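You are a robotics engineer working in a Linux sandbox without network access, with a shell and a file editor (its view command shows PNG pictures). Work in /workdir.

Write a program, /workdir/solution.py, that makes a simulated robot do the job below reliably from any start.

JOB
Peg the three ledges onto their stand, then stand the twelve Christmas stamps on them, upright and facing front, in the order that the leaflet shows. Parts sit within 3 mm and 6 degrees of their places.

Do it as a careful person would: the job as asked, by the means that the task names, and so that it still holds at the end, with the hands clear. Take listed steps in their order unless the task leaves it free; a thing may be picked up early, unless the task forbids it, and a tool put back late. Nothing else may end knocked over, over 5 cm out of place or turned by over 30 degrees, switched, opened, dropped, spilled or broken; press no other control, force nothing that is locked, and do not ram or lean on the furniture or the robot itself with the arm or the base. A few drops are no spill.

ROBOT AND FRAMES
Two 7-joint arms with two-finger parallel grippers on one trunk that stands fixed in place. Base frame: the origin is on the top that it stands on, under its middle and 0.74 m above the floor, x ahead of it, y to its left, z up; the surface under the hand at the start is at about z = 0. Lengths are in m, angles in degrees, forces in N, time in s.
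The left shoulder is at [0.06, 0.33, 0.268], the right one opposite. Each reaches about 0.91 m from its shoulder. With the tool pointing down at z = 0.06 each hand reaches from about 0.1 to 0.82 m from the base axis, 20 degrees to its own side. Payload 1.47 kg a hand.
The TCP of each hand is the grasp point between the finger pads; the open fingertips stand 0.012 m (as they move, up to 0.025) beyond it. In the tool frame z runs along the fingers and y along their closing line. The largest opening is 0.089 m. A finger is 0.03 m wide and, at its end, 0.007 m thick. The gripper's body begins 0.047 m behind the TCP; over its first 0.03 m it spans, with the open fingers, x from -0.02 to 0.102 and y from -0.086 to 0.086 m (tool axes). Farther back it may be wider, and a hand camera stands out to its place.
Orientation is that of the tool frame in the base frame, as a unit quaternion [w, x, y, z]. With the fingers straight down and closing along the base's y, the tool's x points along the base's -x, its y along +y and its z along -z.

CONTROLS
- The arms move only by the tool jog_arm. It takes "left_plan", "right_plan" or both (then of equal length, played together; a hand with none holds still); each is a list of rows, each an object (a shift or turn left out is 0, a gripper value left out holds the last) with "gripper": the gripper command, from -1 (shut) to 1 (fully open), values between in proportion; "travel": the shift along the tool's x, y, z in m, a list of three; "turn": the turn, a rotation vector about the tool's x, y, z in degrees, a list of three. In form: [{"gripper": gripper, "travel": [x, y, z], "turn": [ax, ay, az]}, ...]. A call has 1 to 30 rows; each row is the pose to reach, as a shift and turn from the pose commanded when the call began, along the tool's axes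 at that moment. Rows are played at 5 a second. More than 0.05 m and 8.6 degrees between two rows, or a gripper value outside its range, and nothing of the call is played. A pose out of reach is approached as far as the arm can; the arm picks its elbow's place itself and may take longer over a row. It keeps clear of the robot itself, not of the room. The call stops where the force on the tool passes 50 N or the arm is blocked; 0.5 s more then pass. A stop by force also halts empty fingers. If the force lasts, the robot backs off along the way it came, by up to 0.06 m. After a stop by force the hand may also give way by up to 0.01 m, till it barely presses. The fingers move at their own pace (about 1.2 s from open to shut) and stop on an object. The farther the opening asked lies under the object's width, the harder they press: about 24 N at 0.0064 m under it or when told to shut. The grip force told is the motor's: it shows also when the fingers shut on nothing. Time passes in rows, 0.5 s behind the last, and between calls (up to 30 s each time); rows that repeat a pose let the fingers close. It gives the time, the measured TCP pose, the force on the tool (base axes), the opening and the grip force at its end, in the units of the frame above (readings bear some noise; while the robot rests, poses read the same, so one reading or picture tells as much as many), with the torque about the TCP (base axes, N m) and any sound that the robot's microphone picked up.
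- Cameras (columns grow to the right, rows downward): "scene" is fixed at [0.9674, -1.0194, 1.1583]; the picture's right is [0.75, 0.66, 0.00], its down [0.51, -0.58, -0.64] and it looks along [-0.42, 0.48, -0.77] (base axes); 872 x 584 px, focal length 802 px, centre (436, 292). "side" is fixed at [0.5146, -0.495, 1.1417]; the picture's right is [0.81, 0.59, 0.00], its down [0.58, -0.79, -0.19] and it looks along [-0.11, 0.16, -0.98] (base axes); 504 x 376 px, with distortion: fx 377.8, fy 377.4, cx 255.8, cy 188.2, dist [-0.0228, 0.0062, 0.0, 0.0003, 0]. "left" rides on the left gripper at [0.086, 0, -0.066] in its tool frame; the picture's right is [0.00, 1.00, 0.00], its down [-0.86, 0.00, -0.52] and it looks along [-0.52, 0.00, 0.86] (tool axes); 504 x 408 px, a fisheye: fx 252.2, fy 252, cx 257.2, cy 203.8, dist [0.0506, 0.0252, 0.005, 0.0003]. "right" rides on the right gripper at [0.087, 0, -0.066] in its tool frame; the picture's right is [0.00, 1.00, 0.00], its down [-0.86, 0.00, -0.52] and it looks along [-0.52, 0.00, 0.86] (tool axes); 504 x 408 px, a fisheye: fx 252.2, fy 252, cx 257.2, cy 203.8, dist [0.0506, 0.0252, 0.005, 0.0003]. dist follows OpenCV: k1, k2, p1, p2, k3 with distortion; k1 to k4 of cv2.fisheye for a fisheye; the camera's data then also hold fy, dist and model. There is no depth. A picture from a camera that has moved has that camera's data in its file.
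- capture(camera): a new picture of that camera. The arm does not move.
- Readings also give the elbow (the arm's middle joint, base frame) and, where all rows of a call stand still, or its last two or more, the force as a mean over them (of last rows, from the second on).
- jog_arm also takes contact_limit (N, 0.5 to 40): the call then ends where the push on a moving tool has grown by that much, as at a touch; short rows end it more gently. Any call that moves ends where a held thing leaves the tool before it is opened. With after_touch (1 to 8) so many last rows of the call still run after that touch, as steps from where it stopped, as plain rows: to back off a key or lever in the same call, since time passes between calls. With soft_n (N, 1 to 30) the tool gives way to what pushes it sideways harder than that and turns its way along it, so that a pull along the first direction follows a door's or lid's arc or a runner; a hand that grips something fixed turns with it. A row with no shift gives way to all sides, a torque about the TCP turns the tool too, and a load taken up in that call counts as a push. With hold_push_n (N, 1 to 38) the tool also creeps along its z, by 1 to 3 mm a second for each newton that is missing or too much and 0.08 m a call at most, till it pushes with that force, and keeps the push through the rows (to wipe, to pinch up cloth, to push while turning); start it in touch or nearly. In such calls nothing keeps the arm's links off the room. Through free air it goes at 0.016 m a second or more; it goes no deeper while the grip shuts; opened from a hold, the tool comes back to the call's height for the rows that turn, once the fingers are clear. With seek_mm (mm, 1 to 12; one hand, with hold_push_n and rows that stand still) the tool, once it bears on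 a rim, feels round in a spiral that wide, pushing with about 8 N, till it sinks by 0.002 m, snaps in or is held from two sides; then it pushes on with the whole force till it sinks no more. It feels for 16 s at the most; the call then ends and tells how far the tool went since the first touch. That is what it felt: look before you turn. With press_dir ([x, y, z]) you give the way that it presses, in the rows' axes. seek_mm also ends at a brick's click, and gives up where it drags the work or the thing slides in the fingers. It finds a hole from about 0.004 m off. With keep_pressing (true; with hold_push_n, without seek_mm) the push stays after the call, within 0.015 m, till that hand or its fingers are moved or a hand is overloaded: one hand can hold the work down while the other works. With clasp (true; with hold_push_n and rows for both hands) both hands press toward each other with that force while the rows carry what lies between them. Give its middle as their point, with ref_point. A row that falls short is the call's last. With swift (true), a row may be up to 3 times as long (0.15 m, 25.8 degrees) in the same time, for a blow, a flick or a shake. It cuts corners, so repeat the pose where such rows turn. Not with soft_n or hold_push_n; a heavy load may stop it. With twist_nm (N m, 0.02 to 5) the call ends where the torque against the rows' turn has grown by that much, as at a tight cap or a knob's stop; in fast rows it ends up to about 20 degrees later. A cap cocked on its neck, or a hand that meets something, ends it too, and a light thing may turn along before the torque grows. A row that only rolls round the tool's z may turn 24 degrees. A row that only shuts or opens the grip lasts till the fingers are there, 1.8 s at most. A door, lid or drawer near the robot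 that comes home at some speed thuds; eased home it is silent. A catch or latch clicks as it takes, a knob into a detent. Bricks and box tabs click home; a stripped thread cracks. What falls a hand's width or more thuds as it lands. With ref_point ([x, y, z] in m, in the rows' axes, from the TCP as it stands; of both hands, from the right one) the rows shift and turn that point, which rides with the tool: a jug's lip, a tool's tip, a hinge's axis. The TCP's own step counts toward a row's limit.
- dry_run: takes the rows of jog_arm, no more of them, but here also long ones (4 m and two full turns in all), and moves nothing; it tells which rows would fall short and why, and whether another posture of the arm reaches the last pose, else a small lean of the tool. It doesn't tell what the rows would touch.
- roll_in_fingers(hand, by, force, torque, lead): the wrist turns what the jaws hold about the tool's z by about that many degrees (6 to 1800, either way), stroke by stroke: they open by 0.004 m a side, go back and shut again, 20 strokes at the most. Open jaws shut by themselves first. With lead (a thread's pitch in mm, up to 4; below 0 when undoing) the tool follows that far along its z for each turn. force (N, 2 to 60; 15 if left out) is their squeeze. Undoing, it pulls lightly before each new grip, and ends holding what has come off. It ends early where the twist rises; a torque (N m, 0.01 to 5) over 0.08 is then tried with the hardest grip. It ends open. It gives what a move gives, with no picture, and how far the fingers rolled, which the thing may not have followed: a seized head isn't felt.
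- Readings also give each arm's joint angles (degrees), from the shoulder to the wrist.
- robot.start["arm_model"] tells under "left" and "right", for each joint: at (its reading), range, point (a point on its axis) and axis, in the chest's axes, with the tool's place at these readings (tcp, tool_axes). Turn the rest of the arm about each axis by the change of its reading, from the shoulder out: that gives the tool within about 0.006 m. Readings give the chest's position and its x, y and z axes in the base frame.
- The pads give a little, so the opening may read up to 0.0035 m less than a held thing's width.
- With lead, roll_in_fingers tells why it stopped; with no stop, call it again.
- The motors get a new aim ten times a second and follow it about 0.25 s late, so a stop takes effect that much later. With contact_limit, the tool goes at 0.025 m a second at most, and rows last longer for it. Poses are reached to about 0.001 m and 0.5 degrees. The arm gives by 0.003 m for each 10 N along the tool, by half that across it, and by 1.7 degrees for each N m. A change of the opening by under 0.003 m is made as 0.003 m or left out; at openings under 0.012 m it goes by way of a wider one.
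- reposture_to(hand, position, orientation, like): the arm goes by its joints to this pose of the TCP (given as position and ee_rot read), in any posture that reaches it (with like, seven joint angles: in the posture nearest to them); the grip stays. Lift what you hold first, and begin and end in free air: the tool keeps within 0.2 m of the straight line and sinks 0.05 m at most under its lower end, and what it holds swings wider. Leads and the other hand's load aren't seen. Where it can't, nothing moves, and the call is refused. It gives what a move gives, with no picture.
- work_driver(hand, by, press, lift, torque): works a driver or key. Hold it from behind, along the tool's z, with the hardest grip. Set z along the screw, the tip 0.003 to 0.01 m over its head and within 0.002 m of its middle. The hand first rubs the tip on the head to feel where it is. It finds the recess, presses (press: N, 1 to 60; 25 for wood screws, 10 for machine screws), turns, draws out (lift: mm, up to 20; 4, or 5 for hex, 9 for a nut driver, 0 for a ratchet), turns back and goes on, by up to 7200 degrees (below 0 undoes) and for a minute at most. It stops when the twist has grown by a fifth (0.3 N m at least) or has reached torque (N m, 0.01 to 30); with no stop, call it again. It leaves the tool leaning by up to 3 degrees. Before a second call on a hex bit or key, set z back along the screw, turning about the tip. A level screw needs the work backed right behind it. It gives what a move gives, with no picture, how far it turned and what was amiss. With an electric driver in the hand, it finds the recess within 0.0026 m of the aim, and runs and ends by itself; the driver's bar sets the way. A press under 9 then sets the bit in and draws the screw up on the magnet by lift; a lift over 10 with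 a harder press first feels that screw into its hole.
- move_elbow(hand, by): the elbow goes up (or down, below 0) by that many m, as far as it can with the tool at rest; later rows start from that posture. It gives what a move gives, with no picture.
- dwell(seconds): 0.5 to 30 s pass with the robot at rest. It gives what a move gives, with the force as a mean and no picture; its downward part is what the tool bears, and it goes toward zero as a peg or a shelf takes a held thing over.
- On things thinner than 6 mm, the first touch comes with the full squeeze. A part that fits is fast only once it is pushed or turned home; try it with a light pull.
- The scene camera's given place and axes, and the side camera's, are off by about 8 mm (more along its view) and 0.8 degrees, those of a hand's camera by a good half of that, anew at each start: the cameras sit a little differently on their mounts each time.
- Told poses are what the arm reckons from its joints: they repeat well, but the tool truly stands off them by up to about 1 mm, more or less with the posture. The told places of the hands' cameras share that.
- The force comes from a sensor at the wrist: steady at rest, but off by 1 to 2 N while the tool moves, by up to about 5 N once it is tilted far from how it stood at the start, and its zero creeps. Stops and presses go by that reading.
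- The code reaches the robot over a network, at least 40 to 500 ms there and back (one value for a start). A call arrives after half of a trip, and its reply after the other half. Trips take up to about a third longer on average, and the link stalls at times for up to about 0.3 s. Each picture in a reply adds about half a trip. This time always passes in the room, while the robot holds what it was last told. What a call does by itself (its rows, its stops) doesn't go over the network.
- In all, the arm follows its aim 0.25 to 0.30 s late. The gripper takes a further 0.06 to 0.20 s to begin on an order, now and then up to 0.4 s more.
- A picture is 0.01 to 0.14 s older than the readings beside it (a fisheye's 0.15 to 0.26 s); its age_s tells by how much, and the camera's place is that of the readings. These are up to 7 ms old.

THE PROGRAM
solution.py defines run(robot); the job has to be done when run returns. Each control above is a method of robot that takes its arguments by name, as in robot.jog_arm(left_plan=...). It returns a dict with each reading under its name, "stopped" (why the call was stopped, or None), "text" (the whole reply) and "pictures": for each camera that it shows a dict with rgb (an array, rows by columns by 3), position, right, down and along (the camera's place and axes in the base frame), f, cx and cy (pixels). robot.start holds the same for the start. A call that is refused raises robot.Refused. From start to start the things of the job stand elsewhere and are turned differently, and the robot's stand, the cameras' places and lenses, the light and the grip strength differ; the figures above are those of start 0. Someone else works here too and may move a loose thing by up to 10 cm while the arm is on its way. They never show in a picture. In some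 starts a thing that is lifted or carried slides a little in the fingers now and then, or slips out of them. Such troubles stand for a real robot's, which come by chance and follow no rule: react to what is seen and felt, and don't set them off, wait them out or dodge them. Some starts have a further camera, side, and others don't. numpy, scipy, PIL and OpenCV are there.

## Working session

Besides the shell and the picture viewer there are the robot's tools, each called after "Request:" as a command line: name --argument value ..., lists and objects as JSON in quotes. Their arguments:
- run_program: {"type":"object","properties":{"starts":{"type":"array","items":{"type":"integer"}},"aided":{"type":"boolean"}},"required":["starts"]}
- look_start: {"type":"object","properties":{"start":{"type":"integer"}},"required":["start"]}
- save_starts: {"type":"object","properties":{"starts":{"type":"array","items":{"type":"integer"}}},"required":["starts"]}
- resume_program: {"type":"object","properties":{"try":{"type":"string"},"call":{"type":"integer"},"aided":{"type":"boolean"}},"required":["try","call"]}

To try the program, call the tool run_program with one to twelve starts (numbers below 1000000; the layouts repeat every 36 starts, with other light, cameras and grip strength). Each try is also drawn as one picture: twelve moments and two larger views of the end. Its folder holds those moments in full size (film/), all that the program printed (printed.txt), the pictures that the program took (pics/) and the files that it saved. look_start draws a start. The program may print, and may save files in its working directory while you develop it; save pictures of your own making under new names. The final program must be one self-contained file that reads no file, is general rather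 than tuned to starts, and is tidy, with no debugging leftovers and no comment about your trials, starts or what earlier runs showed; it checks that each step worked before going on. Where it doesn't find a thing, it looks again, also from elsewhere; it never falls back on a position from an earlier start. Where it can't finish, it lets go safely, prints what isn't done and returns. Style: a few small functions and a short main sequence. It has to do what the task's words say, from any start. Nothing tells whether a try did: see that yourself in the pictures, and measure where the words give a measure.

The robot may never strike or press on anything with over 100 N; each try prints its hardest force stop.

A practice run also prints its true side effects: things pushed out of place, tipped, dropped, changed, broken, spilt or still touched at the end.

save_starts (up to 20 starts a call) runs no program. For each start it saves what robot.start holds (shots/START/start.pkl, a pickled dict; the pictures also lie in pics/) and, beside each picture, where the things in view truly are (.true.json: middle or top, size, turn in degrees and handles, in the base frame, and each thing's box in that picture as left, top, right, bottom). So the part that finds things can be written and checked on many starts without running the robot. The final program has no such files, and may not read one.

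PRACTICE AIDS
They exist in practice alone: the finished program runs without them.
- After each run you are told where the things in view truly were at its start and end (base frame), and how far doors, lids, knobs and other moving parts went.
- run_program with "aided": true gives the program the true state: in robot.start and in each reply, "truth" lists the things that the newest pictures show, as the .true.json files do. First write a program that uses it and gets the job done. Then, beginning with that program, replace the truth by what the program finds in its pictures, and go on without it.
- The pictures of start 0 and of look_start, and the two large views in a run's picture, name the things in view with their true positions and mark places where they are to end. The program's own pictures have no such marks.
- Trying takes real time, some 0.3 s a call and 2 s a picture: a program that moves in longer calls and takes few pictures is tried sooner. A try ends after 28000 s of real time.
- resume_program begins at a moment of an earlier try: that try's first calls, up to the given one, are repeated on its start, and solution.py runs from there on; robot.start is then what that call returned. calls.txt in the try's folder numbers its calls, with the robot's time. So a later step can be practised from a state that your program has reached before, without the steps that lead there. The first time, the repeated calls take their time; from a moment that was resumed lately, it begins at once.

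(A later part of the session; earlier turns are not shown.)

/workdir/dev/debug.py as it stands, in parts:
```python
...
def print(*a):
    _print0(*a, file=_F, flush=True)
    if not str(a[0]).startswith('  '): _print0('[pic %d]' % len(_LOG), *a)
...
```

```bash
cd /workdir && cat > tmp/offsets034.py <<'E'
import numpy as np
# stand, ledges (top..bottom), then rows bottom, middle, top as listed in the replies (mm)
D={
84:"277 -315 224 -316 279 -316 332 -315 334 -422 334 -351 334 -280 334 -209 280 -421 279 -351 280 -280 280 -209 225 -422 226 -351 226 -279 226 -209",
85:"331 -287 278 -287 332 -288 386 -287 387 -393 388 -322 387 -251 386 -180 333 -393 332 -323 333 -251 333 -181 279 -394 279 -323 280 -251 279 -181",
86:"277 -315 224 -315 278 -315 332 -315 333 -422 334 -351 333 -280 332 -208 279 -421 279 -351 278 -280 279 -209 225 -422 225 -350 225 -279 225 -208",
87:"287 -337 234 -336 288 -337 342 -337 341 -443 342 -371 342 -300 342 -230 288 -443 288 -372 288 -301 288 -230 234 -442 234 -372 234 -301 234 -230",
88:"327 -265 274 -265 328 -265 382 -265 382 -371 382 -300 383 -229 382 -157 329 -371 328 -300 329 -229 328 -158 274 -371 274 -300 274 -229 275 -158",
89:"277 -315 224 -315 277 -316 332 -316 332 -422 333 -352 333 -280 334 -209 279 -422 279 -351 280 -280 278 -209 224 -421 225 -351 226 -279 225 -209",
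90:"277 -315 224 -314 278 -314 332 -315 332 -421 332 -350 332 -279 332 -208 278 -421 278 -350 278 -279 278 -207 223 -421 224 -350 224 -279 224 -207",
91:"277 -265 225 -266 278 -265 332 -266 333 -372 332 -301 333 -230 334 -159 278 -372 279 -300 279 -230 279 -159 224 -371 224 -300 225 -230 225 -159",
92:"283 -296 231 -297 285 -296 339 -296 340 -402 340 -331 339 -260 339 -190 286 -403 286 -332 285 -261 285 -190 232 -403 232 -332 232 -261 231 -191",
93:"334 -320 281 -320 335 -320 389 -320 388 -427 388 -355 388 -285 388 -214 334 -426 335 -356 334 -284 334 -213 280 -426 280 -355 280 -284 280 -213",
94:"277 -265 224 -264 278 -265 332 -265 332 -371 332 -299 332 -228 332 -157 278 -371 278 -299 278 -228 278 -157 224 -370 224 -299 224 -228 224 -157",
95:"277 -215 224 -214 278 -214 332 -215 332 -321 331 -250 331 -178 332 -108 277 -321 278 -249 279 -178 278 -108 224 -320 223 -249 223 -178 225 -106"}
for s,t in D.items():
    a=np.array(t.split(),float).reshape(-1,2); r=a[1:]-a[0]
    led=r[:3]-[[-53,0],[1,0],[55,0]]
    nom=np.array([(x,y) for x in (55,1,-53) for y in (-106.5,-35.5,35.5,106.5)])
    st=r[3:]-nom
    print(s,'ledge max %.1f'%np.linalg.norm(led,axis=1).max(),'stamp max %.1f'%np.linalg.norm(st,axis=1).max(),'mean',st.mean(0).round(1))
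E
python tmp/offsets034.py; grep -n "open(\|truth\|pickle\|dbg\|imwrite\|import os" solution.py; python -m pyflakes solution.py 2>&1 | head
```

```text
84 ledge max 1.4 stamp max 2.1 mean [ 1.8 -0.3]
85 ledge max 1.0 stamp max 2.1 mean [1.  0.1]
86 ledge max 0.0 stamp max 2.1 mean [ 0.9 -0.1]
87 ledge max 1.0 stamp max 1.5 mean [-0.1  0.8]
88 ledge max 0.0 stamp max 1.5 mean [0.3 0.6]
89 ledge max 1.4 stamp max 2.1 mean [ 1.  -0.4]
90 ledge max 1.0 stamp max 1.5 mean [-0.1  0.7]
91 ledge max 1.4 stamp max 2.1 mean [ 0.8 -0.2]
92 ledge max 1.4 stamp max 2.1 mean [ 1.6 -0.3]
93 ledge max 0.0 stamp max 1.1 mean [-0.9  0.2]
94 ledge max 1.0 stamp max 1.5 mean [0.  1.3]
95 ledge max 1.0 stamp max 2.7 mean [-0.2  1.2]
python3.13: No module named pyflakes
```

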